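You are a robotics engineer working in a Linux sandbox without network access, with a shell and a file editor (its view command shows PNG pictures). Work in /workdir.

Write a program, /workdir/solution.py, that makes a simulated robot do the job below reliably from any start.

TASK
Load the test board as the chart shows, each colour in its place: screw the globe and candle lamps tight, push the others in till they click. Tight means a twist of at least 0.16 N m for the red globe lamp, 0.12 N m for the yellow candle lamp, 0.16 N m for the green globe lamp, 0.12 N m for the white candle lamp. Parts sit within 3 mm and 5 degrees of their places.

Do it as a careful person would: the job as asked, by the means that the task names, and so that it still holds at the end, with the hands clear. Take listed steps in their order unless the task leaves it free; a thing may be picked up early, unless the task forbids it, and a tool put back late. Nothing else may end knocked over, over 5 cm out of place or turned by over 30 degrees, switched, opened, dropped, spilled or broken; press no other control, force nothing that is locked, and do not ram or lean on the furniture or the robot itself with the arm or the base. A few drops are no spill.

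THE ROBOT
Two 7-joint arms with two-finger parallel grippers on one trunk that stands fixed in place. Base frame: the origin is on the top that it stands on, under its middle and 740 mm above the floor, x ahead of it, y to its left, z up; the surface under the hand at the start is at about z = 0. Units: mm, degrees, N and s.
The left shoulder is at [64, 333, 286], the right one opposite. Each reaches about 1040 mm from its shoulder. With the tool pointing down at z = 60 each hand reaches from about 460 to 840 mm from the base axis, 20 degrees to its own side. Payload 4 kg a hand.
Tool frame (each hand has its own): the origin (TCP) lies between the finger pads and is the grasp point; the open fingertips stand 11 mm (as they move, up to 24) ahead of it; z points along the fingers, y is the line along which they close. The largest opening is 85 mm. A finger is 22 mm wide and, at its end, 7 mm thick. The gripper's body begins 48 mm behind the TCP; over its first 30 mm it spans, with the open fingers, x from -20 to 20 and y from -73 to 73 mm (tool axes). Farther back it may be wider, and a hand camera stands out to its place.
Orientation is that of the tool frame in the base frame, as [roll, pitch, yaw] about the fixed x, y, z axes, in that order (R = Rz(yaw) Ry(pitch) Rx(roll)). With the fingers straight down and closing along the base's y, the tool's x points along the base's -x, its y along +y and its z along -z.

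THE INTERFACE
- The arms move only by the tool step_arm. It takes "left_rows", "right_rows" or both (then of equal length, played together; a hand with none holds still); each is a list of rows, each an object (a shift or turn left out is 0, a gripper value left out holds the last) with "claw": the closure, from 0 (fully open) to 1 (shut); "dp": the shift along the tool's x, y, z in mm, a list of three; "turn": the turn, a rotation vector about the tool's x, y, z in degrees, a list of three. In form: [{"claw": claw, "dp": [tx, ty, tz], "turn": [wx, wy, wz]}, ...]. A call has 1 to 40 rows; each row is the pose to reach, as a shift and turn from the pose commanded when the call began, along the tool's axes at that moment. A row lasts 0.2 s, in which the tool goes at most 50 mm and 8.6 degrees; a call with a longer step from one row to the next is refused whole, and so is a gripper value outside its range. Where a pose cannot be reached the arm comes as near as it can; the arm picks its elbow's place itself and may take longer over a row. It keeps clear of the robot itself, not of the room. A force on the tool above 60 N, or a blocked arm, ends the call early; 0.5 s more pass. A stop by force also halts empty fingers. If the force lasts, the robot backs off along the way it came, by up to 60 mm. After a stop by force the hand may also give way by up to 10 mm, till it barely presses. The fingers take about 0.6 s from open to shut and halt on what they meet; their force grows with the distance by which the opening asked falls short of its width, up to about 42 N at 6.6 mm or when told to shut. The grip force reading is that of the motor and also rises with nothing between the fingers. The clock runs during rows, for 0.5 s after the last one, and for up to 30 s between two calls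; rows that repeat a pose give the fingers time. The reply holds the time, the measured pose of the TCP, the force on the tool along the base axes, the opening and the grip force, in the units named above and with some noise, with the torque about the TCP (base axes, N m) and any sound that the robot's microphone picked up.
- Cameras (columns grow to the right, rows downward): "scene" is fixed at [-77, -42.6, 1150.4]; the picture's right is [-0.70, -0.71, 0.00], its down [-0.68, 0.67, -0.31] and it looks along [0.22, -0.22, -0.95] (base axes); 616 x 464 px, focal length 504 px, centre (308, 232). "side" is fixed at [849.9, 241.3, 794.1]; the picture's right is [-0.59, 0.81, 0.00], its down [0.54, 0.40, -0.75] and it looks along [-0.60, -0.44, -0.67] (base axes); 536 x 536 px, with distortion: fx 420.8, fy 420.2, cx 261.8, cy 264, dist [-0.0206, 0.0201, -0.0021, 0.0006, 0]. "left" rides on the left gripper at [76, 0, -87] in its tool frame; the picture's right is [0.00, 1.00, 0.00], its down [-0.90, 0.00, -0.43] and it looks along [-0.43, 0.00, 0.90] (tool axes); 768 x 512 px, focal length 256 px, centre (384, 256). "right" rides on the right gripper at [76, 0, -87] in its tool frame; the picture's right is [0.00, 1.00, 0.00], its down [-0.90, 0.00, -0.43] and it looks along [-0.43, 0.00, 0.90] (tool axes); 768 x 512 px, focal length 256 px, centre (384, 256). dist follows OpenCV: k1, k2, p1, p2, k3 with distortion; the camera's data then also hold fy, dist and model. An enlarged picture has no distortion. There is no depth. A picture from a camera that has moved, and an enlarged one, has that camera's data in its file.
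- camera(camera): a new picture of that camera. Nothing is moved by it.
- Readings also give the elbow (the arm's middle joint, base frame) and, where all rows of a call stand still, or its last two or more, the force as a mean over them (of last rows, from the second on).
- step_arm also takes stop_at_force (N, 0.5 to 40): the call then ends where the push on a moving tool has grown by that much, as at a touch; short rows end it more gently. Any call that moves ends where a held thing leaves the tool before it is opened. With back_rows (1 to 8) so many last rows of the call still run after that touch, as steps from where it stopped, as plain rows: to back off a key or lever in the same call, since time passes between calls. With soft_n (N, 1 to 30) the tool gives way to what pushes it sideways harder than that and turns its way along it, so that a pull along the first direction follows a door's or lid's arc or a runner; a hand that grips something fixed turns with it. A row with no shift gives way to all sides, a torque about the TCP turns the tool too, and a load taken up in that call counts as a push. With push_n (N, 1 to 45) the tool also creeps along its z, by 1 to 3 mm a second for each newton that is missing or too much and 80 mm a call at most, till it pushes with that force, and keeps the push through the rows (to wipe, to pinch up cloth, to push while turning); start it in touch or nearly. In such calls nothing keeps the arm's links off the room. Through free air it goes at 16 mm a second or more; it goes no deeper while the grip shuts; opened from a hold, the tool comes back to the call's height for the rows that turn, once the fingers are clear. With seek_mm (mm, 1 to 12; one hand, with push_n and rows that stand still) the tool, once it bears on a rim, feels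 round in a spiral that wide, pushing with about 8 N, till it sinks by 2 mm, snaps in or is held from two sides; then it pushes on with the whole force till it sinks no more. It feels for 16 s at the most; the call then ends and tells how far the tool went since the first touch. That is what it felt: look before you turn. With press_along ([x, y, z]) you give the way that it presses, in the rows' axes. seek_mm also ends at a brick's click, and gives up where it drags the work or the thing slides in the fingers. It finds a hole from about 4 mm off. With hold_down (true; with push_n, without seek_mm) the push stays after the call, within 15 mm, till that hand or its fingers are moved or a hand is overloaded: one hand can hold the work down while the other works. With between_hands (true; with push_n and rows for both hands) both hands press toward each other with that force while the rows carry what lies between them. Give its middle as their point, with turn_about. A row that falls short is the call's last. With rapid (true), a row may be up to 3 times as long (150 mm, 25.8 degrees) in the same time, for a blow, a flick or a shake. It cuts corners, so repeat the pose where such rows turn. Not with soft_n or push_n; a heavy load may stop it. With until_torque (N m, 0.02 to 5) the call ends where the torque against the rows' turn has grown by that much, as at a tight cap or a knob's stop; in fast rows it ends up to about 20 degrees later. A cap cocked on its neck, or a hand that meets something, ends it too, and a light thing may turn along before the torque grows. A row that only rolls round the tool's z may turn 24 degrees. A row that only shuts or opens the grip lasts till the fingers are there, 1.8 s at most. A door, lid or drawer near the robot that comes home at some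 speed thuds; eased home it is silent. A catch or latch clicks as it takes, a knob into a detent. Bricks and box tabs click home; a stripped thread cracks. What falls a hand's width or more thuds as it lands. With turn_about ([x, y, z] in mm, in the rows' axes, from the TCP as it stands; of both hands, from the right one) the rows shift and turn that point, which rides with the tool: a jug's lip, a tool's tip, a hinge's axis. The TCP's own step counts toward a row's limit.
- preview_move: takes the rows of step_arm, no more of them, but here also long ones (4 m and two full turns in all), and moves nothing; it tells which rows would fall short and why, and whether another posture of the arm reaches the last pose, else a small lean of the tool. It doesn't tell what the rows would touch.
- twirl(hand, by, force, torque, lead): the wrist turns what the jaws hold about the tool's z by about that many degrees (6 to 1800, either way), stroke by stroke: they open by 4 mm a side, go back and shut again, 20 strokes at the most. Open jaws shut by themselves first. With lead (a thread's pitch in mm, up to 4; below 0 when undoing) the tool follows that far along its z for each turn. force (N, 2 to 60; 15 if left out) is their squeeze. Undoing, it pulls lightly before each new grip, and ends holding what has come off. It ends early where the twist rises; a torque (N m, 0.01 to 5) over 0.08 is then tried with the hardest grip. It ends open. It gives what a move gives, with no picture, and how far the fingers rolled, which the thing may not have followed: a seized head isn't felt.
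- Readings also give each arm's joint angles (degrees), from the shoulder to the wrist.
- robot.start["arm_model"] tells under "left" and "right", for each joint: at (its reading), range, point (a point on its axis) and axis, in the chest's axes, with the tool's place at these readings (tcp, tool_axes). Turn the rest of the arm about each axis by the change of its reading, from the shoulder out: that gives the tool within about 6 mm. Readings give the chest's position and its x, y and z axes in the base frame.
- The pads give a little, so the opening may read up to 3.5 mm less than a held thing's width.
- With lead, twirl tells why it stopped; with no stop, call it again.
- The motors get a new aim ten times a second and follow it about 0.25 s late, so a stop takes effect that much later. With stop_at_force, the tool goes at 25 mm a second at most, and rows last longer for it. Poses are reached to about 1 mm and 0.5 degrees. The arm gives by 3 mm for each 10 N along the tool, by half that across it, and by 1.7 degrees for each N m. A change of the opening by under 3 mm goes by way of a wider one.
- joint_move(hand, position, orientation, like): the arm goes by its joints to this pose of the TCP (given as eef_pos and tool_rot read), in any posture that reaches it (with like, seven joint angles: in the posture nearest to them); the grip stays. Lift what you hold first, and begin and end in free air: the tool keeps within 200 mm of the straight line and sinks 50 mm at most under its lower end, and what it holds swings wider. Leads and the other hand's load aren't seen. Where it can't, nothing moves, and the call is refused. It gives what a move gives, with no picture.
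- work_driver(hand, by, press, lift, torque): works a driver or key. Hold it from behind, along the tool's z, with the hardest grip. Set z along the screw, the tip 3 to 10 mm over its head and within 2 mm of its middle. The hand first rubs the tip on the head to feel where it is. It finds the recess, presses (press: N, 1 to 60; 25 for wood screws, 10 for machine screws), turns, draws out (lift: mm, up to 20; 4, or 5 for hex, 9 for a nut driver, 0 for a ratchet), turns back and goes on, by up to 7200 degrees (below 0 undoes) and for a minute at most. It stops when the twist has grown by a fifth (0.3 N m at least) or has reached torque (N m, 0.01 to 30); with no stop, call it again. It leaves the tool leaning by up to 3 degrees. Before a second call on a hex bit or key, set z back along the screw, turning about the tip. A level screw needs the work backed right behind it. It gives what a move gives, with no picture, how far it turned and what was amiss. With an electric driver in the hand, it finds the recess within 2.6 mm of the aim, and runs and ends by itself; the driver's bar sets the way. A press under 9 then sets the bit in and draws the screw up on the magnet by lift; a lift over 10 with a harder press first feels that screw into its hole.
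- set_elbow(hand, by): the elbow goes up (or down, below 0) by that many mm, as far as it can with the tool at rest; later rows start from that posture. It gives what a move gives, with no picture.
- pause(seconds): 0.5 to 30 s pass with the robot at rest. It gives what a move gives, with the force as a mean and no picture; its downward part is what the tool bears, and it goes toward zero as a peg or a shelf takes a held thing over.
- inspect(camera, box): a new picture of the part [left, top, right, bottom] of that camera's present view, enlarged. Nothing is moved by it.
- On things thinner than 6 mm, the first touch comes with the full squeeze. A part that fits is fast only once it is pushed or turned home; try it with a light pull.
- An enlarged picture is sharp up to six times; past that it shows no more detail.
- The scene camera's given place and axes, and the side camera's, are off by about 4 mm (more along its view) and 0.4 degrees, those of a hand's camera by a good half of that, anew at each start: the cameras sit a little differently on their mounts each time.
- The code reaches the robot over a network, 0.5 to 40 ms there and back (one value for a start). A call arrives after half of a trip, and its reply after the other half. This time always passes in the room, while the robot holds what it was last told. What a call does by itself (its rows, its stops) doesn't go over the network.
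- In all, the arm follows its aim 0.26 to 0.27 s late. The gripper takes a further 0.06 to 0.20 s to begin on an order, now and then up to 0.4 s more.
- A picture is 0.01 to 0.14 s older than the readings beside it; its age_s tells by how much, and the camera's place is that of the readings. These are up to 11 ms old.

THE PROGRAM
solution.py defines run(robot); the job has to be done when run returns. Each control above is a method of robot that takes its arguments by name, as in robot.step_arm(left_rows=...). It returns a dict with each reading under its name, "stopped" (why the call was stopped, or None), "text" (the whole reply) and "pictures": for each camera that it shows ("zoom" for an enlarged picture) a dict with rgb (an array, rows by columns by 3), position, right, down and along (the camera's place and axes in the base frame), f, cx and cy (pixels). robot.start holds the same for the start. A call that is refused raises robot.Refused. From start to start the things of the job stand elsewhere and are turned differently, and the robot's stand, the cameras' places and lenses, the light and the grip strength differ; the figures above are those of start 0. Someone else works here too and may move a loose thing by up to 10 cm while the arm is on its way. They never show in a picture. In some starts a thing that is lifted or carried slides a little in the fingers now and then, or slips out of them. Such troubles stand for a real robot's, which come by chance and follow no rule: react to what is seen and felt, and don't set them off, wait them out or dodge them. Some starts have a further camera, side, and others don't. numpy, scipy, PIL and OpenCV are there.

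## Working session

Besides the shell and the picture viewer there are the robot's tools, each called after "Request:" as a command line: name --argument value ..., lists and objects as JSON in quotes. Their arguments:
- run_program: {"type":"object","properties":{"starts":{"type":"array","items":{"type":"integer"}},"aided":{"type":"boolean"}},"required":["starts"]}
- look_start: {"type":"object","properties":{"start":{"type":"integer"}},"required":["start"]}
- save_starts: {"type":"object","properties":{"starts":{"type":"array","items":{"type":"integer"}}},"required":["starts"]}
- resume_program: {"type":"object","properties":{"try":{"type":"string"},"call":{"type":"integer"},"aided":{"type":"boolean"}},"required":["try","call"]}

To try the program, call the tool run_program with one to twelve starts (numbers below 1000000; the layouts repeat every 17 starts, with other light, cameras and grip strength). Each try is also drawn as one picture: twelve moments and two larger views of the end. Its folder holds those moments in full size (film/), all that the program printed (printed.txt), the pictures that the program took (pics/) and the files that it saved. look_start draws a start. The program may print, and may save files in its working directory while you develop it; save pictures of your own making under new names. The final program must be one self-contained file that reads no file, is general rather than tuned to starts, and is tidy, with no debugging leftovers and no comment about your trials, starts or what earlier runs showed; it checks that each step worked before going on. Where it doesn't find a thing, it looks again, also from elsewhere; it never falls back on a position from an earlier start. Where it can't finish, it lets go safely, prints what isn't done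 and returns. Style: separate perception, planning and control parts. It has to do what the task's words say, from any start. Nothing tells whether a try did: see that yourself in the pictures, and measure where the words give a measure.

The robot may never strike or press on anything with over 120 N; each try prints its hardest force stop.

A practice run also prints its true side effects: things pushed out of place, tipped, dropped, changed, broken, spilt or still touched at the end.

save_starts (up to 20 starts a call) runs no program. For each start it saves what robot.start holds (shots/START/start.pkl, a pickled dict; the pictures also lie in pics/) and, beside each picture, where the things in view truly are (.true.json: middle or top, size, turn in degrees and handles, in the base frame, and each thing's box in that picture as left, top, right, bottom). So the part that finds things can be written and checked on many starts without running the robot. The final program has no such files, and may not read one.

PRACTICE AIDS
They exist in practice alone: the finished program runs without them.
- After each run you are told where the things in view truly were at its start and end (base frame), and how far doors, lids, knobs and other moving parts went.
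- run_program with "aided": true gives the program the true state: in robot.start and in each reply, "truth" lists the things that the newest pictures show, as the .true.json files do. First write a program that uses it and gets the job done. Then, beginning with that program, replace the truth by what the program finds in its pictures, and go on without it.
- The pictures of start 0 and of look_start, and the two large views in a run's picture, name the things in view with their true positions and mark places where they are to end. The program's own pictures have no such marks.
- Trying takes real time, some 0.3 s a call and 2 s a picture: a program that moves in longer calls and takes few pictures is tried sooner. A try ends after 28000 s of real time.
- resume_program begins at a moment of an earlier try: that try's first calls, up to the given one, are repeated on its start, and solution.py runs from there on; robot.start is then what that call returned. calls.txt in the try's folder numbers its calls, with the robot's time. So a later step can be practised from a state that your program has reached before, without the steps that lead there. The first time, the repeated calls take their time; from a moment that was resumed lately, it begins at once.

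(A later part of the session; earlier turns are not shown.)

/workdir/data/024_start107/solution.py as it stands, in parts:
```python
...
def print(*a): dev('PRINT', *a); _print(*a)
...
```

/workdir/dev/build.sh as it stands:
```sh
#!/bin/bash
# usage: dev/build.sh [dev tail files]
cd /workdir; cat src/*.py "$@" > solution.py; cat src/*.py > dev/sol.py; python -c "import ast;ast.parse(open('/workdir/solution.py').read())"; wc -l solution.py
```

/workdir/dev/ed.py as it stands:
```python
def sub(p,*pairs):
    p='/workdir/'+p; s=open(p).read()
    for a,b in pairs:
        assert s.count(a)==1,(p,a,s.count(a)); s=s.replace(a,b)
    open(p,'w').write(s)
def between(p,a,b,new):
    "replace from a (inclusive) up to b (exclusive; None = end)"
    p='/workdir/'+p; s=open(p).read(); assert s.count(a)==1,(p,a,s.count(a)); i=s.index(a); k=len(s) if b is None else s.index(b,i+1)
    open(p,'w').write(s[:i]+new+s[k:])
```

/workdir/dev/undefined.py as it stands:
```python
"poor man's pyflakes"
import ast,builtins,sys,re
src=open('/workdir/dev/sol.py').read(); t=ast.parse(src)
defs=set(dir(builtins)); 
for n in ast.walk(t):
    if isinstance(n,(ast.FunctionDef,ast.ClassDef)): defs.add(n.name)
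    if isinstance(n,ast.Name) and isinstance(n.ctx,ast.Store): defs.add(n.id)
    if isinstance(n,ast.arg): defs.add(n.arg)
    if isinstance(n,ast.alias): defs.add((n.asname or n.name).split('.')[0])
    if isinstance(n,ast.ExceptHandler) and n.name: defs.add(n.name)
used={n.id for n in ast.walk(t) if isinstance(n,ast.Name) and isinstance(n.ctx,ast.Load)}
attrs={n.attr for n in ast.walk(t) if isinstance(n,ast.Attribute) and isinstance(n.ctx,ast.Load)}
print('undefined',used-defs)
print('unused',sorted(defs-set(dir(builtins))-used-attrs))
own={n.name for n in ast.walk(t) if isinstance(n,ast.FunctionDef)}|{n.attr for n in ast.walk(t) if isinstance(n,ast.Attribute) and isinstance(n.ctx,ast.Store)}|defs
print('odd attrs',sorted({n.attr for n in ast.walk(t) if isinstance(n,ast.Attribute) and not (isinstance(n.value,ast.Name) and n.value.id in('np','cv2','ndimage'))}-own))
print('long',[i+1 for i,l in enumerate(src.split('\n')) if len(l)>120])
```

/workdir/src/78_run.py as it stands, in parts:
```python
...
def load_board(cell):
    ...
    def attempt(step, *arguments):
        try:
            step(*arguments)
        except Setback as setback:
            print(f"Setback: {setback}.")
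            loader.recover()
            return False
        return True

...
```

```bash
cd /workdir; cat src/00_base.py src/10_shapes.py src/15_world.py
```

```text
"""Loads a lamp test board as its chart shows, with two arms and their hand cameras.

Parts of this file: geometry and the shapes of things, perception, planning, control, the job.
Lengths are in mm, angles in degrees, and a pose is a 4 x 4 matrix in the robot's base frame.
"""
import collections
import contextlib
import copy
import functools
import heapq
import itertools
from dataclasses import dataclass, field, replace

import cv2
import numpy as np
from scipy import ndimage
from scipy.optimize import least_squares
from scipy.spatial import ConvexHull
from scipy.spatial.transform import Rotation

# ======================================================================================
# Geometry
# ======================================================================================

X_AXIS, Y_AXIS, UP = np.eye(3)
SIDES = ("left", "right")


def first(pair):
    return pair[0]


def norm(v):
    return np.linalg.norm(v, axis=-1)


def unit(v):
    return v / np.maximum(norm(v), 1e-9)[..., None]


def wrap(angle, period=360.0):
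    return (angle + period / 2) % period - period / 2


def heading(v):
    return np.degrees(np.arctan2(v[..., 1], v[..., 0]))


def angle_between(a, b):
    return np.degrees(np.arccos(np.clip((unit(a) * unit(b)).sum(-1), -1, 1)))


def pose(position=(0, 0, 0), axes=np.eye(3)):
    result = np.eye(4)
    result[:3, :3], result[:3, 3] = axes, position
    return result


def turn(vector, about=(0, 0, 0)):
    """The turn by a rotation vector about a point."""
    axes = cv2.Rodrigues(np.radians(np.asarray(vector, float)))[0]
    return pose(about - axes @ about, axes)


def turn_vector(T):
    return Rotation.from_matrix(T[:3, :3]).as_rotvec(degrees=True)


def unwound(vectors):
    """A series of rotation vectors that goes on smoothly where it passes half a turn."""
    series = [np.zeros(3)]
    for v in vectors:
        series.append(min((v, v - 360 * unit(v)), key=lambda w: norm(w - series[-1])))
    return series[1:]


def swing(a, b):
    """Rotation vector of the smallest turn that takes direction a to b."""
    axis = np.cross(a, b)
    return unit(axis if norm(axis) > 1e-9 else np.cross(a, (0.3, 0.5, 0.8))) * angle_between(a, b)


def flat_pose(x, y, yaw=0.0, z=0.0):
    return pose((x, y, z)) @ turn(UP * yaw)


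def raised(T, height):
    return pose(UP * height) @ T


def inverse(T):
    return pose(-T[:3, 3] @ T[:3, :3], T[:3, :3].T)


def place(T, points):
    """Points given in the frame T (or in each of a stack of frames), in the outer frame."""
    points = np.asarray(points, float)
    shift = T[..., :3, 3]
    return points @ np.swapaxes(T[..., :3, :3], -1, -2) + (shift if points.ndim == 1 else shift[..., None, :])


def grid(*axes):
    return np.stack(np.meshgrid(*axes, indexing="ij"), -1).reshape(-1, len(axes)).astype(float)


def spaced(low, high, step):
    return np.linspace(low, high, int(np.ceil((high - low) / step)) + 1)


@dataclass(eq=False)
class Solid:
    """A box or a cylinder along its z, grown all round by a radius."""
    pose: np.ndarray
    half: tuple
    radius: float = 0.0
    round: bool = False

    def moved(self, T):
        return Solid(T @ self.pose, self.half, self.radius, self.round)

    def grown(self, margin):
        return replace(self, radius=self.radius + margin)

    def distance(self, points):
        local = np.abs((points - self.pose[:3, 3]) @ self.pose[:3, :3])
        if self.round:
            beyond = np.stack([norm(local[..., :2]) - self.half[0], local[..., 2] - self.half[2]], -1)
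        else:
            beyond = local - self.half
        return norm(np.maximum(beyond, 0)) + np.minimum(beyond.max(-1), 0) - self.radius

    def corners(self):
        """Points whose convex hull is the solid, or a little more."""
        if self.round or self.radius:
            around = np.radians(np.arange(0, 360, 22.5))
            r, h = self.half[0] + self.radius, self.half[2] + 0.7 * self.radius
            return place(self.pose, [(r * np.cos(a), r * np.sin(a), z) for a in around for z in (-h, h)])
        return place(self.pose, grid(*[(-h, h) for h in self.half]))


def box(x, y, z):
    """The box between two bounds on each axis."""
    bounds = np.array([x, y, z], float)
    return Solid(pose(bounds.mean(1)), tuple(np.ptp(bounds, axis=1) / 2))


def cylinder(radius, z, x=0.0, y=0.0):
    return Solid(pose((x, y, np.mean(z))), (radius, radius, np.ptp(z) / 2), round=True)


def rod(a, b, radius):
    along = np.subtract(b, a)
    return Solid(pose(np.add(a, b) / 2) @ turn(swing(UP, along)), (0, 0, norm(along) / 2), radius)


class Obstacles:
    """A set of solids that tells how far points are from them."""

    def __init__(self, solids):
        self.solids = list(solids)
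        centres = np.array([s.pose[:3, 3] for s in self.solids]).reshape(-1, 3)
        reach = np.array([np.abs(s.pose[:3, :3]) @ s.half + s.radius for s in self.solids]).reshape(-1, 3)
        self.low, self.high = centres - reach, centres + reach

    def distance(self, points, limit=30.0):
        """The distance of each point from the nearest solid, up to a limit."""
        flat = points.reshape(-1, 3)
        result = np.full(len(flat), float(limit))
        x, y, z = np.ascontiguousarray(flat.T)
        near = (self.low - limit < flat.max(0)).all(1) & (self.high + limit > flat.min(0)).all(1)
        for i in np.flatnonzero(near):
            low, high = self.low[i] - limit, self.high[i] + limit
            close = np.flatnonzero((z < high[2]) & (y > low[1]) & (y < high[1]) & (x > low[0]) & (x < high[0]))
            if len(close):
                result[close] = np.minimum(result[close], self.solids[i].distance(flat[close]))
        return result.reshape(points.shape[:-1])

    def hides(self, eye, points):
        """Whether a solid lies between an eye (or each of a column of eyes) and each of the points."""
        shares = np.linspace(0, 1, 60)[1:-1, None] ** 1.5
        return (self.distance(points[..., None, :] + shares * (eye - points)[..., None, :], 1.0) < 0).any(-1)


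# ======================================================================================
# The shapes of the lamps, of the things around them and of the robot's hands
# ======================================================================================

@dataclass(eq=False)
class Piece:
    """A convex piece of a lamp. Its finish is a colour's name, or "own" for the lamp's colour."""
    finish: str
    corners: np.ndarray
    solids: list

    def hull(self):
        return ConvexHull(self.corners)

    def contains(self, points):
        return (points @ self.hull.equations[:, :3].T + self.hull.equations[:, 3]).max(1) < 0


def lathed(finish, profile, x=0.0):
    """A round piece, given by (height, radius) pairs."""
    around = np.radians(np.arange(0, 360, 10))
    corners = np.array([(x + r * np.cos(a), r * np.sin(a), z) for z, r in profile for a in around])
    heights, radii = np.transpose(profile)
    cuts = spaced(heights[0], heights[-1], 9.0 if np.ptp(radii) > 5 else 100.0)
    solids = [cylinder(np.interp(np.linspace(a, b, 5), heights, radii).max(), (a, b), x)
              for a, b in zip(cuts, cuts[1:])]
    return Piece(finish, corners, solids)


def block(finish, length, width, heights, x=0.0, rounding=0.0):
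    solid = box((x - length / 2, x + length / 2), (-width / 2, width / 2), heights)
    outward = unit(grid(*[(0, 1, 2)] * 3)[1:]) if rounding else np.zeros((1, 3))
    corners = (solid.half + rounding * (outward - 1)) * grid(*[(-1, 1)] * 3)[:, None]
    return Piece(finish, place(solid.pose, corners.reshape(-1, 3)), [solid])


@dataclass(eq=False)
class Hold:
    """Where the jaws can close on a lamp."""
    width: float
    heights: tuple              # along the lamp, the best first
    directions: tuple = ()      # from the lamp's x, where its shape sets them
    flat: bool = False          # whether the jaws turn the lamp until its flats lie on them
    cost: float = 0.0
    lengthwise: bool = False    # whether the jaws close on its two ends
    leans: tuple = ()           # of the tool, where only some give the pads enough to bear on

    @property
    def covers_base(self):
        """Whether a finger is on the part that goes into the socket: that is only good for moving the lamp aside."""
        return self.lengthwise or self.heights[0] < 20


@dataclass(eq=False)
class Kind:
    """A type of lamp. Its frame starts at the tip of its base: z runs to its top, x along its plug."""
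    name: str
    colours: tuple
    pieces: list
    holds: list
    socket_top: float
    socket_half: tuple      # outer half sizes of the socket, across and along the board
    lead: float = 0.0       # of its thread; 0 for a lamp that is pushed in
    tight: float = 0.0      # the least twist that counts as tight, N m
    plug_top: float = 0.0   # of a round lamp whose turn shows only in its plug
    lying_tilt: float = 90.0
    steady: bool = False    # whether it stays standing when it is put down

    def corners(self):
        return np.vstack([piece.corners for piece in self.pieces])

    def length(self):
        return self.corners[:, 2].max()

    def heart(self):
        """The middle of the largest piece that has the lamp's colour."""
        own = max((p.corners for p in self.pieces if p.finish == "own"), key=lambda c: np.ptp(c, axis=0).prod())
        return UP * (0.6 * own[:, 2].min() + 0.4 * own[:, 2].max())

    def solids(self):
        return [solid for piece in self.pieces for solid in piece.solids]

    def surface(self):
        """Points spread evenly over its surface, with the outward direction and the finish at each."""
        random, parts = np.random.default_rng(0), []
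        for piece in self.pieces:
            triangles = piece.corners[piece.hull.simplices]
            areas = norm(np.cross(triangles[:, 1] - triangles[:, 0], triangles[:, 2] - triangles[:, 0])) / 2
            picked = random.choice(len(areas), int(areas.sum() / 2), p=areas / areas.sum())
            points = np.einsum("nk,nkj->nj", random.dirichlet((1, 1, 1), len(picked)), triangles[picked])
            normals = piece.hull.equations[picked, :3]
            bare = ~np.any([other.contains(points + 0.5 * normals) for other in self.pieces], axis=0)
            parts.append((points[bare], normals[bare], np.full(bare.sum(), piece.finish, object)))
        points, normals, finishes = map(np.concatenate, zip(*parts))
        picked, distance = [], np.full(len(points), np.inf)
        while len(picked) < 160:
            picked.append(distance.argmax())
            distance = np.minimum(distance, norm(points - points[picked[-1]]))
        return points[picked], normals[picked], finishes[picked]

    def skin(self):
        """Points for collision checks."""
        return np.vstack([self.surface[0], self.corners[::7]])


GLOBE = Kind(
    "globe", ("red", "green"),
    [lathed("metal", [(0, 4.5), (1.5, 5.5), (4, 9), (7, 12), (8.5, 13), (26, 13)]),
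     lathed("own", [(26, 13), (32, 13.7)]),
     lathed("own", [(32, 13.7), (40, 15.5)]),
     lathed("own", [(40, 15.5), (47, 19)]),
     lathed("own", [(47, 19), (55, 22.7), (59.5, 24), (64, 24.2), (69.5, 23), (74.5, 20.9), (79.5, 17.5),
                    (85, 11.3), (87.3, 5.5), (88, 0.1)])],
    holds=[Hold(48.5, (63.5,)), Hold(26, (15,), cost=2)],
    socket_top=50.0, socket_half=(21, 21), lead=3.6, tight=0.16, lying_tilt=78.0)
CANDLE = Kind(
    "candle", ("yellow", "white"),
    [lathed("metal", [(0, 3), (3, 4.3), (6, 6.3), (8, 6.9), (23, 6.9)]),
     lathed("own", [(23, 8.2), (29, 10.3)]),
     lathed("own", [(29, 10.3), (37, 15), (44, 17), (50, 17.5), (58, 17), (66, 15.2), (75, 12.2), (84.3, 8.4),
                    (91.2, 4.8), (93.6, 3.1), (94.5, 0.5)])],
    holds=[Hold(34.5, (51,)), Hold(13.8, (11, 6), cost=2)],
    socket_top=49.0, socket_half=(15, 15), lead=2.8, tight=0.12, lying_tilt=96.0)
TUBE = Kind(
    "tube", ("black", "teal"),
    [block("own", 15.6, 12.3, (0, 16)), block("own", 32, 17.6, (16, 36.5), rounding=3.8)]
    + [lathed("white", [(36.3, 6.05), (95, 6.05), (98, 5.3), (100.2, 3.1), (101, 0.1)], x) for x in (-7.2, 7.2)],
    holds=[Hold(12.4, (78, 60), (90, 270), flat=True), Hold(27, (78, 60), (0, 180), cost=0.5),
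           Hold(32.4, (33,), (0, 180), flat=True, cost=0.5), Hold(17.6, (31,), (90, 270), flat=True, cost=1),
           Hold(15.6, (-2,), (0, 180), flat=True, cost=2, leans=(90, -90))],
    socket_top=43.5, socket_half=(12, 19), lying_tilt=93.0, steady=True)
CAPSULE = Kind(
    "capsule", ("pink", "purple"),
    [block("white", 13, 5, (0, 12.5)), lathed("white", [(12.5, 8.4), (24, 8.4)]),
     lathed("own", [(24, 8), (50, 8), (53.5, 7.3), (56.2, 5.2), (57.6, 2.6), (58, 0.1)])],
    holds=[Hold(16.4, (41, 46)), Hold(58, (29,), cost=2, lengthwise=True)],
    socket_top=40.6, socket_half=(9, 13), plug_top=12.0)
SPOT = Kind(
    "spot", ("blue", "orange"),
    [block("metal", 1.6, 1.6, (0, 7), x) for x in (-2.65, 2.65)]
    + [block("white", 15.6, 9.8, (7.4, 18)), lathed("mirror", [(17.8, 9.3), (25.6, 16.9), (34, 21.4), (39.5, 24)]),
       lathed("own", [(39.5, 25.1), (46.4, 25.1)]), lathed("metal", [(46.4, 25), (47, 25)]),
       lathed("own", [(47, 22.3), (47.1, 22.3)])],
    holds=[Hold(48.3, (43.5,), tuple(range(15, 360, 30)), flat=True), Hold(15.6, (12.5,), (0, 180), flat=True, cost=2)],
    socket_top=43.0, socket_half=(11, 14), plug_top=17.0, lying_tilt=64.0)
KINDS = (GLOBE, CANDLE, SPOT, CAPSULE, TUBE)
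TWIN = {a: b for kind in KINDS for a, b in (kind.colours, kind.colours[::-1])}     # the other colour of the same kind

# The board's frame: x from its front row to its back row, y to the left along the rows.
BOARD_HALF, BOARD_TOP = (80.0, 187.5), 22.0
SEAT_HEIGHT = 28.0      # of the tip of a lamp that is home
THREAD_TURNS = 3.0      # from where a thread takes to where it is home
SOCKETS = ([(kind, -38.0, 150.0 - 60 * i) for i, kind in enumerate((TUBE, CAPSULE, SPOT, CAPSULE, SPOT, TUBE))]
           + [(kind, 38.0, 126.0 - 84 * i) for i, kind in enumerate((GLOBE, CANDLE, GLOBE, CANDLE))])
BOARD_SOLIDS = [box((-BOARD_HALF[0], BOARD_HALF[0]), (-BOARD_HALF[1], BOARD_HALF[1]), (0, BOARD_TOP))]
SOCKET_SOLIDS = [cylinder(k.socket_half[0], (BOARD_TOP, k.socket_top), x, y) if k.lead else
                 box((x - k.socket_half[0], x + k.socket_half[0]), (y - k.socket_half[1], y + k.socket_half[1]),
                     (BOARD_TOP, k.socket_top)) for k, x, y in SOCKETS]

# The chart is an A3 sheet on a slanted stand. On the sheet x runs up the slope and y to the left.
SHEET = pose((-97, 0, 0)) @ turn(Y_AXIS * -60)
SHEET_X, SHEET_HALF_WIDTH = (4.0, 308.0), 210.0
CHART_SOLIDS = [box(SHEET_X, (-210, 210), (-70, 1)).moved(SHEET), box((-15, 105), (-210, 210), (0, 140))]
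CHART_CELLS = ([({TUBE: 86.0, CAPSULE: 102.0, SPOT: 107.0}[kind], y * 1.067) for kind, _, y in SOCKETS[:6]]
               + [(221.0, y * 1.067) for _, _, y in SOCKETS[6:]])      # the drawing for each socket

CARRIER_HALF, CARRIER_TOP = (66.0, 92.0), 6.0
CARRIER_HOLDERS = ((37, -60, 20), (37, 0, 14), (37, 60, 20), (-34, -35, 14), (-34, 35, 14))
CARRIER_SOLIDS = ([box((-66, 66), (-92, 92), (0, CARRIER_TOP))]
                  + [box((x - r, x + r), (y - r, y + r), (0, 25)) for x, y, r in CARRIER_HOLDERS])
CRATE_HALF, CRATE_TOP = (85.0, 130.0), 90.0
CRATE_SOLIDS = [box((-85, 85), (-130, 130), (0, CRATE_TOP))]

# The trunk's post stands at the origin. The bench has a low back board, and walls may stand beside it.
POST_SOLIDS = [cylinder(51, (0, 38)), box((-46, 46), (-32, 32), (30, 58)), cylinder(30, (50, 90)),
               box((-115, 67), (-31, 31), (83, 104)), rod((-3, 0, 100), (-180, 0, 500), 24)]
BENCH_X, BENCH_HALF_WIDTH = (-100.0, 725.0), 650.0

PAD_HALF_WIDTH, PAD_LENGTH, FULL_OPENING = 11.0, 37.5, 85.0
PALM = box((-20, 20), (-36, 36), (-80, -48))
HAND_CAMERA = pose((76, 0, -87), np.array([(0, 1, 0), (-0.9026, 0, -0.4304), (-0.4304, 0, 0.9026)]).T)
HAND_PICTURE, HAND_FOCAL = np.array([768, 512]), 256.0


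def fingertip(opening):
    """How far the fingertips stand ahead of the TCP."""
    return np.sqrt(57.0 ** 2 - (opening / 2 - 4.5) ** 2) - 32.3


def hand_parts(opening):
    """The hand as prisms in the tool frame: (x bounds, outline in y and z). The two pads come first."""
    t, h = fingertip(opening), opening / 2
    finger = [(11.0, [(h, t), (h + 7, t), (h + 7, t - PAD_LENGTH), (h, t - PAD_LENGTH)]),
              (8.0, [(h + 7, t - 5), (h + 13, t - 8), (h + 14, t - 38), (h + 7, t - 38)]),
              (19.5, [(h + 1, t - 39), (h + 13, t - 39), (19, -88), (7, -88)]),
              (14.0, [(h + 7, t - 38), (h + 20, t - 40), (h + 32, t - 52), (68 + h / 8, -68 - h / 5),
                      (64, -100), (30, -100)])]
    parts = [((-x, x), np.multiply(outline, (side, 1))) for x, outline in finger for side in (1, -1)]
    for x, y, z in (((-20, 20), 36, (-50, -80)), ((-39, 39), 39, (-75, -140)), ((-62, -39), 20, (-80, -125))):
        parts.append((x, np.array([(-y, z[0]), (y, z[0]), (y, z[1]), (-y, z[1])], float)))
    return parts


@functools.lru_cache(maxsize=None)
def hand_points(opening):
    """Points on the surface of the hand, its camera and the wrist, for collision checks."""
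    mounts = [((58, 96), 18, (-76, -116)), ((39, 60), 12, (-100, -135)), ((35, 80), 47, (-138, -180))]
    mounts = [(x, np.array([(-y, z[0]), (y, z[0]), (y, z[1]), (-y, z[1])], float)) for x, y, z in mounts]
    points = []
    for i, (x, outline) in enumerate(hand_parts(opening) + mounts):
        step = 6.0 if i < 4 else 13.0
        rim = np.vstack([np.linspace(a, b, int(norm(b - a) / step) + 1, endpoint=False)
                         for a, b in zip(outline, np.roll(outline, -1, 0))])
        face = [p for p in grid(*[spaced(a, b, step) for a, b in zip(outline.min(0), outline.max(0))])
                if cv2.pointPolygonTest(outline.astype(np.float32), tuple(p), True) > 3]
        points += [(a, *p) for a in spaced(*x, step + 2) for p in rim] + [(a, *p) for a in x for p in face]
    around = np.radians(np.arange(0, 360, 24))
    points += [(45 * np.cos(a), 45 * np.sin(a), -z) for a in around for z in range(140, 270, 20)]
    return np.array(points)


FEW_TRIES, MANY_TRIES, MOST_TRIES = 3, 6, 10     # setbacks with one lamp


@dataclass(eq=False)
class Lamp:
    kind: Kind
    colour: str
    pose: np.ndarray = None     # None while its place is not known
    last_seen: np.ndarray = None
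    ruled_out: list = field(default_factory=list)      # poses in which a close look did not show it
    socket: int = None
    threaded: bool = False      # whether its thread has taken in its socket
    felt_home: bool = False     # whether it has clicked in or got tight
    done: bool = False
    blocked: bool = False       # whether no way to move it was found with the other lamps where they are
    tries: int = 0

    def __str__(self):
        return f"{self.colour} {self.kind.name} lamp"

    @property
    def points(self):
        return place(self.pose, self.kind.surface[0][:40])

    def lose(self, position=None):
        """Forgets its pose, and keeps the place near which to look for it."""
        self.last_seen = place(self.pose, self.kind.heart) if position is None else position
        self.pose, self.threaded, self.done = None, False, False


def stands(T):
    return T[2, 2] > 0.99


def face_down(T):
    return T[2, 2] < -0.8


def plumb(T):
    return abs(T[2, 2]) > 0.99


def straightened(T, about):
    """A pose that is nearly plumb made exactly so; any other pose as it is."""
    return turn(swing(T[:3, 2], UP * T[2, 2]), place(T, about)) @ T if plumb(T) else T


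@dataclass(eq=False)
class World:
    """What is known about the things on the bench."""
    columns: list               # the solids on which the arms stand
    board: np.ndarray = None
    chart: np.ndarray = None
    crate: np.ndarray = None
    carriers: list = field(default_factory=list)
    lamps: list = field(default_factory=lambda: [Lamp(k, colour) for k in KINDS for colour in k.colours])

    def seat(self, lamp):
        """The pose of a lamp that is home in its socket."""
        _, x, y = SOCKETS[lamp.socket]
        return self.board @ flat_pose(x, y, 90, SEAT_HEIGHT)

    def twin(self, lamp):
        return next(other for other in self.lamps if other.colour == TWIN[lamp.colour])

    def height_in_socket(self, lamp):
        """How far a lamp that stands in its own socket is above its seat; None if it is elsewhere."""
        offset = lamp.pose[:3, 3] - self.seat(lamp)[:3, 3]
        inside = norm(offset[:2]) < 5 and lamp.pose[2, 3] < lamp.kind.socket_top - 4 and lamp.pose[2, 2] > 0.97
        return offset[2] if inside else None

    def is_early(self, lamp):
        """Whether a lamp is one to push in while there are still lamps to screw in."""
        return not lamp.kind.lead and any(other.kind.lead and not other.done and other.tries < MANY_TRIES
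                                          and not other.blocked for other in self.lamps)

    def lies_by_threads(self, lamp):
        """Whether a lamp lies where it would be hard to get at once the threaded sockets are loaded."""
        threads = place(self.board, [(x, y, 0) for kind, x, y in SOCKETS if kind.lead])
        return not stands(lamp.pose) and norm((lamp.points[:, None] - threads)[..., :2]).min() < 110

    def solids(self, without=(), socket=None, board=True):
        """All solids on the bench, leaving out some lamps, the socket with a number, or the whole board."""
        sockets = [solid for i, solid in enumerate(SOCKET_SOLIDS) if i != socket]
        things = [(self.board if board else None, BOARD_SOLIDS + sockets)]
        things += [(self.chart, CHART_SOLIDS), (self.crate, CRATE_SOLIDS)]
        things += [(carrier, CARRIER_SOLIDS) for carrier in self.carriers]
        things += [(lamp.pose, lamp.kind.solids) for lamp in self.lamps if lamp not in without]
        return POST_SOLIDS + [solid.moved(T) for T, solids in things if T is not None for solid in solids]

    def surroundings(self):
        """The bench itself, the space beyond its left end, and space in which things not yet found may be."""
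        solids = [box((-500, 1500), (-2000, 2000), (-100, 0)), box((BENCH_X[1], 800), (-2000, 2000), (0, 100))]
        if self.board is not None:
            solids.append(box((-500, 1500), self.board[1, 3] + BENCH_HALF_WIDTH + np.array([50, 500]), (0, 1500)))
        if self.chart is None:
            solids.append(box((440, 800), (-2000, 2000), (0, 270)))
        return solids
```

```bash
cd /workdir; cat src/60_control.py src/70_scout.py
```

```text
# ======================================================================================
# Control
# ======================================================================================

TOUCH_FORCE, PRESS_FORCE = 4.0, 14.0
SCREWING_SQUEEZE = 3.6      # mm; with this grip the pads slip on a lamp before it is overtightened


class Setback(Exception):
    """A step did not work as planned."""


class Hand:
    """Moves one arm and keeps its newest readings."""

    def __init__(self, robot, side, readings):
        self.robot, self.side, self.readings = robot, side, readings
        self.model = ArmModel(robot.start, side)
        self.sounds = ""        # all that was heard since it was last cleared
        self.stuck = False      # whether its posture kept it from following a path

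    def call(self, name, **arguments):
        try:
            reply = getattr(self.robot, name)(**arguments)
        except self.robot.Refused as refusal:
            raise Setback(f"a call was refused ({refusal})") from refusal
        self.readings.update(reply)
        self.sounds += str(reply.get("heard", ""))
        return reply

    def read(self, name):
        return np.array(self.readings[f"{self.side}_{name}"], float)

    @property
    def tool(self):
        return pose(self.read("eef_pos"), Rotation.from_euler("xyz", self.read("tool_rot"), degrees=True).as_matrix())

    @property
    def opening(self):
        return float(np.clip(self.read("width"), 0, FULL_OPENING))

    @property
    def state(self):
        return ArmState(self.tool, self.read("joint angles"), self.opening)

    @property
    def solids(self):
        return self.model.solids(self.read("joint angles"))

    @property
    def cramped(self):
        """Whether the arm is stuck, has its shoulder joints wound far against each other, or its wrist flipped."""
        joints = self.read("joint angles")
        return self.stuck or abs(joints[2]) > 75 or joints[5] < 0

    def rows(self, path, opening=None):
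        steps = inverse(self.tool) @ np.array(path)
        rows = [{"dp": T[:3, 3].tolist(), "turn": v.tolist()} for T, v in zip(steps, unwound(map(turn_vector, steps)))]
        if opening is not None:
            rows[0]["claw"] = float(np.clip(1 - opening / FULL_OPENING, 0, 1))
        return rows

    def play(self, rows, **options):
        """Runs rows; returns why they were stopped, or None."""
        return self.call("step_arm", **{f"{self.side}_rows": rows}, **options)["stopped"]

    def approves(self, path):
        """Asks the robot whether the arm would get along a path, as far as that stays short of a full turn."""
        rows = self.rows(path[::-(len(path) // 40 + 1)][::-1])
        rows = list(itertools.takewhile(lambda row: norm(row["turn"]) < 320, rows))
        try:
            return "every row is in reach" in self.call("preview_move", **{f"{self.side}_rows": rows})["text"]
        except Setback:
            return True

    def travel(self, path, opening=None):
        """Follows a path through free air."""
        while path:
            turned = np.cumsum([0] + [norm(turn_vector(inverse(a) @ b)) for a, b in zip(path, path[1:30])])
            count = int((turned < 160).sum())
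            stop = self.play(self.rows(sweep(self.tool, path[0], shift=49, angle=8.5) + path[1:count], opening))
            if stop:
                raise Setback(f"a move was stopped ({stop})")
            if not self.is_at(path[count - 1], 12.0):
                self.stuck = True
                raise Setback("the arm fell short of a pose")
            path, opening = path[count:], None

    def is_at(self, goal, within):
        """Whether the tool is within so many mm and degrees of a pose."""
        error = inverse(self.tool) @ goal
        return max(norm(error[:3, 3]), norm(turn_vector(error))) < within

    def rise(self, height=LOOK_HEIGHTS[0]):
        """Takes the fingers straight up until they are above all lamps, or as far as the arm can go."""
        path = plan_rise(self.model, self.state, height)
        if path and (stop := self.play(self.rows(path))):
            raise Setback(f"a move was stopped ({stop})")

    def swing_to(self, state):
        """Moves the arm by its joints to a state high above the bench; returns whether it found a way."""
        angles = Rotation.from_matrix(state.tool[:3, :3]).as_euler("xyz", degrees=True)
        with contextlib.suppress(Setback):
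            self.call("joint_move", hand=self.side, position=state.tool[:3, 3].tolist(), orientation=angles.tolist(),
                      like=state.joints.tolist())
            self.stuck = False
            return True
        return False

    def move_to(self, goal, step=25.0):
        self.travel(sweep(self.tool, goal, shift=step))

    def settle(self, goal, within=0.6, tries=3):
        """Corrects the tool's pose until it is close to a goal."""
        for _ in range(tries):
            if not self.is_at(goal, within):
                self.move_to(goal)

    def feel_to(self, goal, force=TOUCH_FORCE, step=4.0):
        """Moves slowly to a goal, or until it touches something; returns how many mm before the goal that was."""
        shift = max(step, norm(goal[:3, 3] - self.tool[:3, 3]) / 38)
        stop = self.play(self.rows(sweep(self.tool, goal, shift=shift)), stop_at_force=force)
        return norm(goal[:3, 3] - self.tool[:3, 3]) if stop else 0.0

    def press_down(self, force, **options):
        self.play([{}] * 4, push_n=force, press_along=(-self.tool[2, :3]).tolist(), **options)

    def set_opening(self, opening):
        self.play(self.rows([self.tool], opening))

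    def holds(self, width):
        return -5.0 < self.opening - width < 3.0

    def roll_by(self, angle, lead=0.0, **options):
        """Rolls the tool about its own z, going ahead by a lead for each turn; returns why it was stopped, or None."""
        angles = np.linspace(0, angle, int(abs(angle) / 15) + 2)[1:]
        return self.play([{"dp": [0, 0, lead * a / 360], "turn": [0, 0, a]} for a in angles], **options)

    def twist_further(self, angle):
        """Turns the tool on a little and returns the torque with which it then twists what it holds."""
        self.play([{"turn": [0, 0, angle]}] * 4)
        return -self.read("torque") @ self.tool[:3, 2]

    def tighten(self, angle, lead, torque):
        """Turns what is held by up to an angle, in small steps once it is snug; returns whether it got to a torque."""
        end, snug = self.model.roll(self.tool) + angle, False
        for _ in range(16):
            left = end - self.model.roll(self.tool)
            if left < 4:
                break
            if not snug:
                snug = self.roll_by(left, lead, until_torque=0.1) is not None
            elif (twist := self.twist_further(3.5)) >= torque:
                return True
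            else:
                snug = twist > 0.07
        return False

    def lift_elbow(self):
        if self.model.elbow_drop(self.read("joint angles")) > 35:
            self.call("set_elbow", hand=self.side, by=300)


class Eyes:
    """Takes pictures and makes views of them."""

    def __init__(self, robot, hands):
        self.robot, self.hands = robot, hands
        self.optics = {side: Optics(HAND_CAMERA) for side in SIDES}
        self.optics["scene"] = Optics(camera_pose(robot.start["pictures"]["scene"]))

    def view(self, camera, picture):
        arms = [solid for side, hand in self.hands.items() for solid in hand.solids[:2 if side == camera else None]]
        carrier = (self.hands[camera].tool, self.hands[camera].opening) if camera in SIDES else ()
        return View(picture, self.optics[camera], arms, *carrier)

    def wide(self, camera):
        return self.view(camera, self.robot.camera(camera=camera)["pictures"][camera])

    def zoom(self, side, points, margin=12.0):
        """An enlarged view of some points, with a margin in mm around them."""
        frame = zoom_frame(self.hands[side].tool, points, margin)
        return self.view(side, self.robot.inspect(camera=side, box=frame)["pictures"]["zoom"])

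    def balance(self, views):
        """Sets the colours of each camera from its wide views."""
        for optics in self.optics.values():
            optics.balance([view.rgb for view in views if view.optics is optics])
        for view in views:
            view.forget_labels()


# ======================================================================================
# The job
# ======================================================================================

class Cell:
    """The robot with what it knows of its bench."""

    def __init__(self, robot):
        readings = dict(robot.start)
        self.hands = {side: Hand(robot, side, readings) for side in SIDES}
        self.models = {side: hand.model for side, hand in self.hands.items()}
        self.eyes = Eyes(robot, self.hands)
        self.world = World([model.column for model in self.models.values()])
        self.active = None      # the side of the hand at work

    def other(self, hand):
        return self.hands[SIDES[hand.side == SIDES[0]]]

    def router(self, hand, without=(), socket=None):
        return Router(self.world, hand.model, self.other(hand).solids, without, socket, hand.approves)

    def park(self, hand):
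        """Draws an arm up and out of the way, and gives it an easy posture."""
        goal = plan_parking(self.world, hand.model)
        if not hand.is_at(goal.tool, 20.0):
            path = None if hand.stuck else self.router(hand).way_to(hand.state, goal.tool)
            hand.travel(path) if path else hand.rise(SWING_HEIGHT)
        if hand.cramped or not hand.is_at(goal.tool, 20.0):
            if not hand.swing_to(goal) and any(map(hand.swing_to, stopovers(hand.model))):
                hand.swing_to(goal)

    def engage(self, side):
        """Parks the other arm and returns the hand that is to work."""
        hand, self.active = self.hands[side], side
        self.park(self.other(hand))
        if hand.cramped:
            self.park(hand)
        hand.lift_elbow()
        return hand

    def nearest_hand(self, points):
        return self.engage(likely_side(self.models, points, self.active))


class Scout:
    """Moves the cameras about to find the things on the bench and to measure them."""

    def __init__(self, cell):
        self.cell, self.world, self.eyes = cell, cell.world, cell.eyes
        self.visited = []

    def survey(self):
        """Finds the board, reads the chart and finds the lamps."""
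        for hand in self.cell.hands.values():
            hand.rise(SURVEY_HEIGHT)
        views = [self.eyes.wide(camera) for camera in self.eyes.optics]
        self.eyes.balance(views)
        find_fixtures(self.world, views)
        views += self.overview(self.bench_cells())
        self.eyes.balance(views)
        find_fixtures(self.world, views)
        if self.world.board is None or self.world.chart is None:
            raise Setback("the board and its chart were not found")
        views += self.board_views()
        find_fixtures(self.world, views)
        calibrate(self.world, views)
        measure_chart(self.world, views)
        find_carriers(self.world, views)
        self.read_chart(views)
        for lamp in sorted(self.world.lamps, key=lambda lamp: (lamp.colour not in HUES, lamp.colour)):
            merit, T = LampSearch(self.world, lamp, views).find()
            lamp.pose = T if merit > DOUBTFUL else None

    def bench_cells(self):
        middle, half = (0, 700) if self.world.board is None else (self.world.board[1, 3], 520)
        return grid(spaced(60, 560, 60), middle + spaced(-half, half, 60), [30])

    def overview(self, cells, close=False):
        """Yields views from new places until each of some cells has been shown about three times."""
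        need = np.full(len(cells), 3.0)
        distances = {side: norm(cells - model.foot) for side, model in self.cell.models.items()}
        for side in sorted(SIDES, key=lambda side: distances[side].mean()):
            own = distances[side] < np.minimum(*distances.values()) + 150
            if not own.any() or need[own].mean() < 0.5:
                continue
            hand = self.cell.engage(side)
            for _ in range(6):
                state = replace(hand.state, opening=FULL_OPENING)
                path = plan_overview(self.cell.router(hand), state, cells[own], need[own], self.visited[-12:])
                if not path:
                    break
                hand.travel(path, FULL_OPENING)
                hand.lift_elbow()
                self.visited.append(hand.tool)
                view = self.eyes.zoom(side, cells, 40) if close else self.eyes.wide(side)
                need = np.maximum(need - well_seen(view, cells), 0)
                yield view

    def look(self, hand, points, slant, wish, lamp=None):
        """Brings a hand's camera to where it sees some points, or a lamp's plug, well; returns whether it could."""
        blockers = Obstacles(self.world.solids([lamp]) + self.world.columns + self.cell.other(hand).solids)
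        details = plug_points(lamp) if lamp and lamp.kind.plug_top else points
        state = replace(hand.state, opening=FULL_OPENING)
        path = plan_look(self.cell.router(hand), state, points, slant, wish, blockers, details)
        hand.travel(path, FULL_OPENING)
        return bool(path)

    def socket_tops(self):
        return place(self.world.board, [(x, y, kind.socket_top + 6) for kind, x, y in SOCKETS])

    def board_views(self):
        """Close views of the sockets from above by both hands, each with its camera turned three ways."""
        tops, views = self.socket_tops(), []
        for side in sorted(SIDES, key=lambda side: side != self.cell.active):
            hand, own = self.cell.engage(side), []
            near = tops[np.argsort(norm(tops - hand.model.foot))[:5]]
            for _ in range(3):
                if self.look(hand, near, 15, turned_otherwise(own)):
                    own.append(self.eyes.zoom(side, near, 30))
            views += own
        return views

    def read_chart(self, views):
        cells = place(self.world.chart @ SHEET, [(x, y, 5) for x, y in CHART_CELLS])
        looks = []
        while not read_chart(self.world, looks or views):
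            hand = self.cell.nearest_hand([self.world.board[:3, 3]])
            if len(looks) > 3 or not self.look(hand, cells, 55, from_other_sides(looks, cells.mean(0))):
                raise Setback("the chart could not be read")
            looks.append(self.eyes.zoom(hand.side, cells, 30))

    def find_again(self, lamp):
        """Looks for a lamp near its last place, then farther around, then all over the bench."""
        views, best = [], (0.0, None)
        for reach in (130.0, 300.0, None) if lamp.last_seen is not None else (None,):
            centre = reach and lamp.last_seen * (1, 1, 0)
            cells = centre + grid(*[np.linspace(-reach, reach, 5)] * 2, [30]) if reach else self.bench_cells()
            for view in self.overview(cells, close=True):
                views.append(view)
                if len(views) > 2:
                    best = max(best, LampSearch(self.world, lamp, views).find(centre, reach), key=first)
                if best[0] > SURE:
                    break
            if best[0] > (LIKELY if reach else POSSIBLE):
                lamp.pose = best[1]
                return
        raise Setback(f"the {lamp} was not found")

    def missing(self, view, lamps):
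        """Those of some lamps that a view doesn't show in their places."""
        near = [lamp for lamp in lamps if lamp.pose is not None and norm(lamp.pose[:3, 3] - view.eye) < 500]
        return [lamp for lamp in near if presence(self.world, lamp, view) < ABSENT]

    def examine(self, hand, lamp):
        """Measures a lamp from close by, from several sides if it lies or has a plug; returns the views."""
        kind, views = lamp.kind, []
        count = 3 if not stands(lamp.pose) else 2 if kind.plug_top else 1

        def look_at_lamp(wish):
            if not self.look(hand, lamp.points, 35 if count == 1 else 55, wish, lamp) and lamp.tries < MANY_TRIES:
                hand.stuck = True
                raise Setback(f"the camera did not get a close view of the {lamp}")
            if not views:
                self.check_others(self.eyes.wide(hand.side), lamp)
            views.append(self.eyes.zoom(hand.side, lamp.points, 12 if stands(lamp.pose) else 25))
            self.check_presence(lamp, views[-1])

        while len(views) < 5:
            look_at_lamp(from_other_sides(views, lamp.points.mean(0)))
            if len(views) < count:
                continue
            if not stands(lamp.pose):
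                merit, T = LampSearch(self.world, lamp, views).find(place(lamp.pose, kind.heart), 40.0)
                lamp.pose = T if merit > DOUBTFUL else lamp.pose
            self.measure(lamp, views)
            if not kind.plug_top:
                return views
            clearness, lamp.pose = find_plug(lamp, lamp.pose, views, obstacles_around(self.world, lamp))
            if clearness > CLEAR_PLUG:
                break
        look_at_lamp(edge_on(lamp.pose))
        lamp.pose = find_plug(lamp, lamp.pose, views, obstacles_around(self.world, lamp))[1]
        return views

    def check_others(self, view, lamp):
        """Makes sure that the other loose lamps are still where the paths take them to be."""
        moved = self.missing(view, [other for other in self.world.lamps
                                    if other is not lamp and not other.done and other.tries < FEW_TRIES])
        for other in moved:
            other.tries += 1
            other.lose()
        if moved:
            raise Setback(f"the {moved[0]} is no longer where it was")

    def check_presence(self, lamp, view):
        if self.missing(view, [lamp]):
            lamp.lose()
            raise Setback(f"the {lamp} is no longer where it was")

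    def measure(self, lamp, views):
        """Refines a lamp's pose, and makes sure that it is the lamp of that colour."""
        quality, T = measure_lamp(self.world, lamp, views)
        if quality < (FAIR_FIT if lamp.tries < FEW_TRIES else POOR_FIT):
            lamp.ruled_out += [lamp.pose] * bool(quality < POOR_FIT)
            lamp.lose()
            raise Setback(f"the {lamp} could not be measured")
        if colour_lead(lamp, T, views, obstacles_around(self.world, lamp)) < -0.4:
            twin = self.world.twin(lamp)
            lamp.lose(None if twin.done or twin.pose is None else twin.pose[:3, 3])
            twin.pose = twin.pose if twin.done else T
            raise Setback(f"the {twin} was taken for the {lamp}")
        lamp.pose = T

    def check_board(self):
        """Looks over the board once more and forgets the lamps that are not in their sockets after all."""
        tops = self.socket_tops()
        hand = self.cell.nearest_hand(tops)
        if self.look(hand, tops + UP * 40, 15, turned_otherwise([])):
            for lamp in self.missing(self.eyes.zoom(hand.side, tops + UP * 40, 40), self.world.lamps):
                lamp.tries += 1
                lamp.lose()
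```

```bash
cd /workdir; cat src/74_loader.py
```

```text
@dataclass(eq=False)
class Load:
    """A lamp in a hand."""
    hand: Hand
    lamp: Lamp
    hold: Hold
    held: np.ndarray        # the lamp's pose in the tool's frame

    @property
    def pose(self):
        return self.hand.tool @ self.held

    def tool_for(self, T):
        return T @ inverse(self.held)


class Loader:
    """Puts lamps into their sockets."""

    def __init__(self, cell, scout):
        self.cell, self.scout, self.world, self.eyes = cell, scout, cell.world, cell.eyes
        self.load = None

    def advance(self, lamp):
        """Does the next step for a lamp. A setback may leave it anywhere on the way."""
        if lamp.pose is None:
            self.scout.find_again(lamp)
            height = self.world.height_in_socket(lamp)
            if height is not None:
                lamp.done, lamp.threaded = lamp.felt_home and height < 4, bool(lamp.kind.lead) and stands(lamp.pose)
                lamp.pose = raised(self.world.seat(lamp), max(height, 0)) if lamp.done or lamp.threaded else lamp.pose
        elif lamp.threaded:
            self.screw_home(lamp)
        else:
            self.bring(lamp)

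    def bring(self, lamp):
        """Takes a lamp to its socket, or to a place from which it can be taken there."""
        lamp.felt_home = False
        hand = self.cell.nearest_hand([lamp.pose[:3, 3], self.world.seat(lamp)[:3, 3]])
        views = self.scout.examine(hand, lamp)
        transfer = self.plan(lamp, (hand.side, self.cell.other(hand).side))
        if transfer and transfer.side != hand.side:
            transfer = self.plan(lamp, (transfer.side,)) or self.plan(lamp, (hand.side,))
        if not transfer:
            lamp.blocked = self.cell.hands[self.cell.active].stuck = True
            raise Setback(f"no way was found to move the {lamp}")
        self.pick(self.cell.hands[transfer.side], lamp, transfer.grip, views)
        for other in self.world.lamps:
            other.blocked = False
        if not transfer.into_socket:
            lamp.tries += 1
            self.set_down(transfer.target)
            return
        self.carry(transfer.target, lamp.socket)
        if lamp.kind.lead:
            self.start_thread(transfer.target)
        else:
            self.plug_in(transfer.target)

    def plan(self, lamp, sides):
        """Engages the first of some hands, and plans a transfer of a lamp by one of them."""
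        hand = self.cell.engage(sides[0])
        other, parked = self.cell.other(hand), hand.model.solids(plan_parking(self.world, hand.model).joints)
        routers = {hand.side: self.cell.router(hand, [lamp], lamp.socket),
                   other.side: Router(self.world, other.model, parked, [lamp], lamp.socket)}
        return plan_transfer(self.world, lamp, routers, {hand.side: hand.state, other.side: other.state}, sides)

    def go(self, hand, router, goal, load=None, opening=None):
        path = router.way_to(replace(hand.state, opening=opening or hand.opening), goal, load)
        if not path:
            hand.stuck = True
            raise Setback("no clear way was found")
        hand.travel(path, opening)

    def pick(self, hand, lamp, grip, views):
        """Comes down on a lamp, measuring it again on the way, closes the jaws on it and lifts it."""
        planned = lamp.pose @ grip.tool

        def measure_again():
            views.append(self.eyes.zoom(hand.side, lamp.points))
            self.scout.check_presence(lamp, views[-1])
            self.scout.measure(lamp, views)
            change = inverse(planned) @ lamp.pose @ grip.tool
            if norm(change[:3, 3]) > 6 or norm(turn_vector(change)) > 10:
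                raise Setback(f"the {lamp} is not quite where it was")

        self.go(hand, self.cell.router(hand), above_lamp(lamp.kind, lamp.pose, grip), opening=grip.opening)
        measure_again()
        hand.settle(above_lamp(lamp.kind, lamp.pose, grip), within=1.5, tries=1)
        if hand.feel_to(lamp.pose @ grip.tool) > 4:
            raise Setback(f"the hand met something on its way to the {lamp}")
        measure_again()
        hand.settle(lamp.pose @ grip.tool, within=0.8)
        if not hand.is_at(lamp.pose @ grip.tool, 3.0):
            raise Setback(f"the hand did not get to the {lamp}")
        held = inverse(hand.tool) @ lamp.pose
        hand.set_opening(0)
        if not hand.holds(grip.hold.width):
            hand.set_opening(grip.opening)
            lamp.lose()
            raise Setback(f"the fingers did not close on the {lamp} as they should")
        self.load = Load(hand, lamp, grip.hold, held_between_pads(held, grip))
        if hand.feel_to(way_out(hand.tool, LIFT), force=12) > 6:
            self.check_grip()
            self.let_go(lamp.pose)
            lamp.lose()
            raise Setback(f"the {lamp} did not come free")
        self.look_at_load()

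    def check_grip(self):
        if not self.load.hand.holds(self.load.hold.width):
            raise Setback(f"the {self.load.lamp} is not in the fingers as it should be")

    def look_at_load(self):
        """Measures how the lamp sits in the fingers."""
        load = self.load
        self.check_grip()
        view = self.eyes.zoom(load.hand.side, place(load.pose, load.lamp.kind.corners), 16)
        quality, held = measure_held(self.world, load.lamp, view, load.held)
        if quality > POOR_FIT:
            load.held = held

    def carry(self, target, socket=None):
        load = self.load
        router = self.cell.router(load.hand, [load.lamp], socket)
        self.go(load.hand, router, raised(load.tool_for(target), HOVER), place(load.held, load.lamp.kind.skin))

    def enter(self, target):
        """Lowers the held lamp toward a pose in its socket until it touches; returns how far above that it stops."""
        load = self.load
        self.look_at_load()
        goal = load.tool_for(target)
        above = raised(goal, load.lamp.kind.socket_top - target[2, 3] + 6)
        load.hand.move_to(above)
        load.hand.settle(above)
        load.hand.feel_to(raised(goal, -6), step=2.5)
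        self.check_grip()
        return load.pose[2, 3] - target[2, 3]

    def withdraw(self, target):
        hand = self.load.hand
        hand.move_to(raised(hand.tool, target[2, 3] + HOVER - 10 - self.load.pose[2, 3]))

    def plug_in(self, target):
        """Pushes the held lamp in until it clicks. If it stays on the rim, it feels for the opening."""
        hand, lamp = self.load.hand, self.load.lamp
        for seek in (3, 3, 5, 5):
            hand.sounds = ""
            if self.enter(target) < 3.5 or "snap" in hand.sounds:
                hand.press_down(PRESS_FORCE)
            if "snap" not in hand.sounds:
                hand.press_down(PRESS_FORCE, seek_mm=seek)
            if "snap" in hand.sounds:
                lamp.felt_home = True
                self.let_go(target)
                self.confirm(hand, lamp)
                return
            self.withdraw(target)
        raise Setback(f"the {lamp} did not click in")

    def start_thread(self, target):
        """Sets the held lamp into its socket and turns it so that its thread takes."""
        hand, lamp = self.load.hand, self.load.lamp
        for seek in (0, 0) if lamp.tries < 2 else (0, 4, 4):
            if self.enter(target) > 5 and seek:
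                hand.press_down(8, seek_mm=seek)
            if self.load.pose[2, 3] - target[2, 3] <= 5:
                break
            self.withdraw(target)
        else:
            raise Setback(f"the {lamp} did not go into its socket")
        path = plan_catch(self.cell.router(hand, [lamp], lamp.socket), hand.state, target, lamp.kind.lead)
        if path:
            hand.play(hand.rows(path), until_torque=0.15)
        lamp.threaded = True
        self.let_go(raised(target, -lamp.kind.lead * len(path) / 60))

    def screw_home(self, lamp):
        """Turns a lamp whose thread has taken, stroke by stroke, until it is tight."""
        hand, kind = self.cell.hands[self.cell.active], lamp.kind
        if angle_between(hand.tool[:3, 2], -UP) > 8 or norm(hand.tool[:3, 3] - place(lamp.pose, kind.heart)) > 30:
            hand = self.reach_round(lamp)
        width, router = kind.holds[0].width, self.cell.router(hand, [lamp], lamp.socket)
        for stroke in range(9):
            hand.settle(screwing_pose(hand.model, lamp, hand.model.roll(hand.tool)), within=1.5, tries=1)
            hand.roll_by(-roll_room(router, hand.state, -1))
            hand.settle(screwing_pose(hand.model, lamp, hand.model.roll(hand.tool)), within=0.8, tries=2)
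            hand.set_opening(width - SCREWING_SQUEEZE if stroke < 5 else 0)
            start = hand.model.roll(hand.tool)
            present = hand.holds(width) and hand.opening > width - SCREWING_SQUEEZE + 1.2
            lamp.felt_home = present and hand.tighten(roll_room(router, hand.state, 1), kind.lead, 2 * kind.tight)
            sunk = kind.lead * (hand.model.roll(hand.tool) - start) / 360
            lamp.pose = raised(lamp.pose, -min(sunk, lamp.pose[2, 3] - SEAT_HEIGHT))
            hand.set_opening(width + RELEASE_GAP)
            if lamp.felt_home:
                lamp.pose = self.world.seat(lamp)
                self.confirm(hand, lamp)
                return
            if not present:
                break
        lamp.lose()
        raise Setback(f"the {lamp} did not get tight")

    def reach_round(self, lamp):
        """Puts the open jaws of a hand round a lamp in its socket, from straight above."""
        self.cell.hands[self.cell.active].rise()
        hand = self.cell.nearest_hand([lamp.pose[:3, 3]])
        opening, router = lamp.kind.holds[0].width + 22, self.cell.router(hand, [lamp], lamp.socket)
        goal = max((screwing_pose(hand.model, lamp, roll) for roll in (-90, -60, -120, -30, 0, 30, 60, 90)),
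                   key=lambda tool: router.clearance([tool], opening, limit=6.0))
        self.go(hand, self.cell.router(hand), raised(goal, 60), opening=opening)
        self.scout.check_presence(lamp, self.eyes.zoom(hand.side, lamp.points))
        hand.settle(raised(goal, 60), within=1.5, tries=1)
        if hand.feel_to(goal) > 4:
            lamp.lose()
            raise Setback(f"the hand met something on its way to the {lamp}")
        return hand

    def let_go(self, T):
        """Opens the jaws on the held lamp, which is now in a pose."""
        load, self.load = self.load, None
        load.lamp.pose = T
        load.hand.set_opening(load.hold.width + RELEASE_GAP)

    def confirm(self, hand, lamp):
        """Takes the hand up, and looks whether the lamp is home in its socket."""
        hand.rise()
        lamp.done = stands_there(self.world, lamp, self.eyes.zoom(hand.side, lamp.points))
        if not lamp.done:
            lamp.lose()
            raise Setback(f"the {lamp} does not look home in its socket")

    def set_down(self, target):
        """Lowers the held lamp onto the bench and lets go of it."""
        hand = self.load.hand
        self.carry(target)
        self.look_at_load()
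        goal = self.load.tool_for(target)
        hand.move_to(raised(goal, 10))
        hand.settle(raised(goal, 10))
        hand.feel_to(raised(goal, -5), force=2.5, step=1.5)
        self.let_go(target)
        hand.rise()

    def recover(self):
        """After a setback: puts down what is held, takes the hands up, and frees an arm that is stuck."""
        load = self.load
        for _ in range(2):
            if self.load and load.hand.holds(load.hold.width):
                with contextlib.suppress(Setback):
                    load.hand.rise()
                    router = self.cell.router(load.hand, [load.lamp])
                    target = plan_putting_down(self.world, load.lamp, router, load.hand.state, load.held)
                    self.set_down(load.lamp.pose if target is None else target)
        if self.load:
            self.load = None
            load.lamp.lose(load.hand.tool[:3, 3])
            with contextlib.suppress(Setback):
                if load.hand.opening > 3:
                    load.hand.feel_to(raised(load.hand.tool, -150))
                load.hand.set_opening(load.hold.width + RELEASE_GAP)
        for hand in self.cell.hands.values():
            with contextlib.suppress(Setback):
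                hand.rise()
                if hand.stuck:
                    self.cell.park(hand)
```

```bash
cd /workdir; python - <<'E'
import sys; sys.path.insert(0,'dev')
from ed import sub
sub('src/78_run.py', ("""        except Setback as setback:
            print(f"Setback: {setback}.")""", """        except (Setback, ValueError) as setback:       # the second is a fit or a plan that fails numerically
            print(f"Setback: {setback}.")"""))
E
dev/build.sh; python dev/undefined.py; cp -r src bak/src_1520; cp solution.py bak/solution_1520.py; md5sum solution.py; tail -22 solution.py
```

```text
2592 solution.py
undefined set()
unused ['_', '__init__', '__str__', 'run']
odd attrs ['Counter', 'Refused', 'append', 'argmax', 'as_euler', 'as_matrix', 'as_rotvec', 'astype', 'cached_property', 'choice', 'clip', 'default_rng', 'dirichlet', 'equations', 'from_euler', 'from_matrix', 'from_rotvec', 'get', 'heapify', 'heappop', 'heappush', 'inspect', 'islice', 'items', 'join', 'lru_cache', 'mean', 'ndim', 'normal', 'permutations', 'pop', 'prod', 'product', 'ravel', 'reshape', 'shape', 'simplices', 'solve', 'suppress', 'takewhile', 'tee', 'tobytes', 'tolist', 'uniform', 'update']
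long []
295dfa210eab1ea34d963245d33069d1  solution.py
            step(*arguments)
        except (Setback, ValueError) as setback:       # the second is a fit or a plan that fails numerically
            print(f"Setback: {setback}.")
            loader.recover()
            return False
        return True

    if any(attempt(scout.survey) for _ in range(4)):
        while lamp := next_lamp(cell):
            if not attempt(loader.advance, lamp):
                lamp.tries += 1
            if not next_lamp(cell):
                attempt(scout.check_board)
    for hand in cell.hands.values():
        attempt(cell.park, hand)


def run(robot):
    cell = Cell(robot)
    load_board(cell)
    left = [str(lamp) for lamp in cell.world.lamps if not lamp.done]
    print("Not done: " + ", ".join(left) + "." if left else "All lamps are in their sockets.")
```

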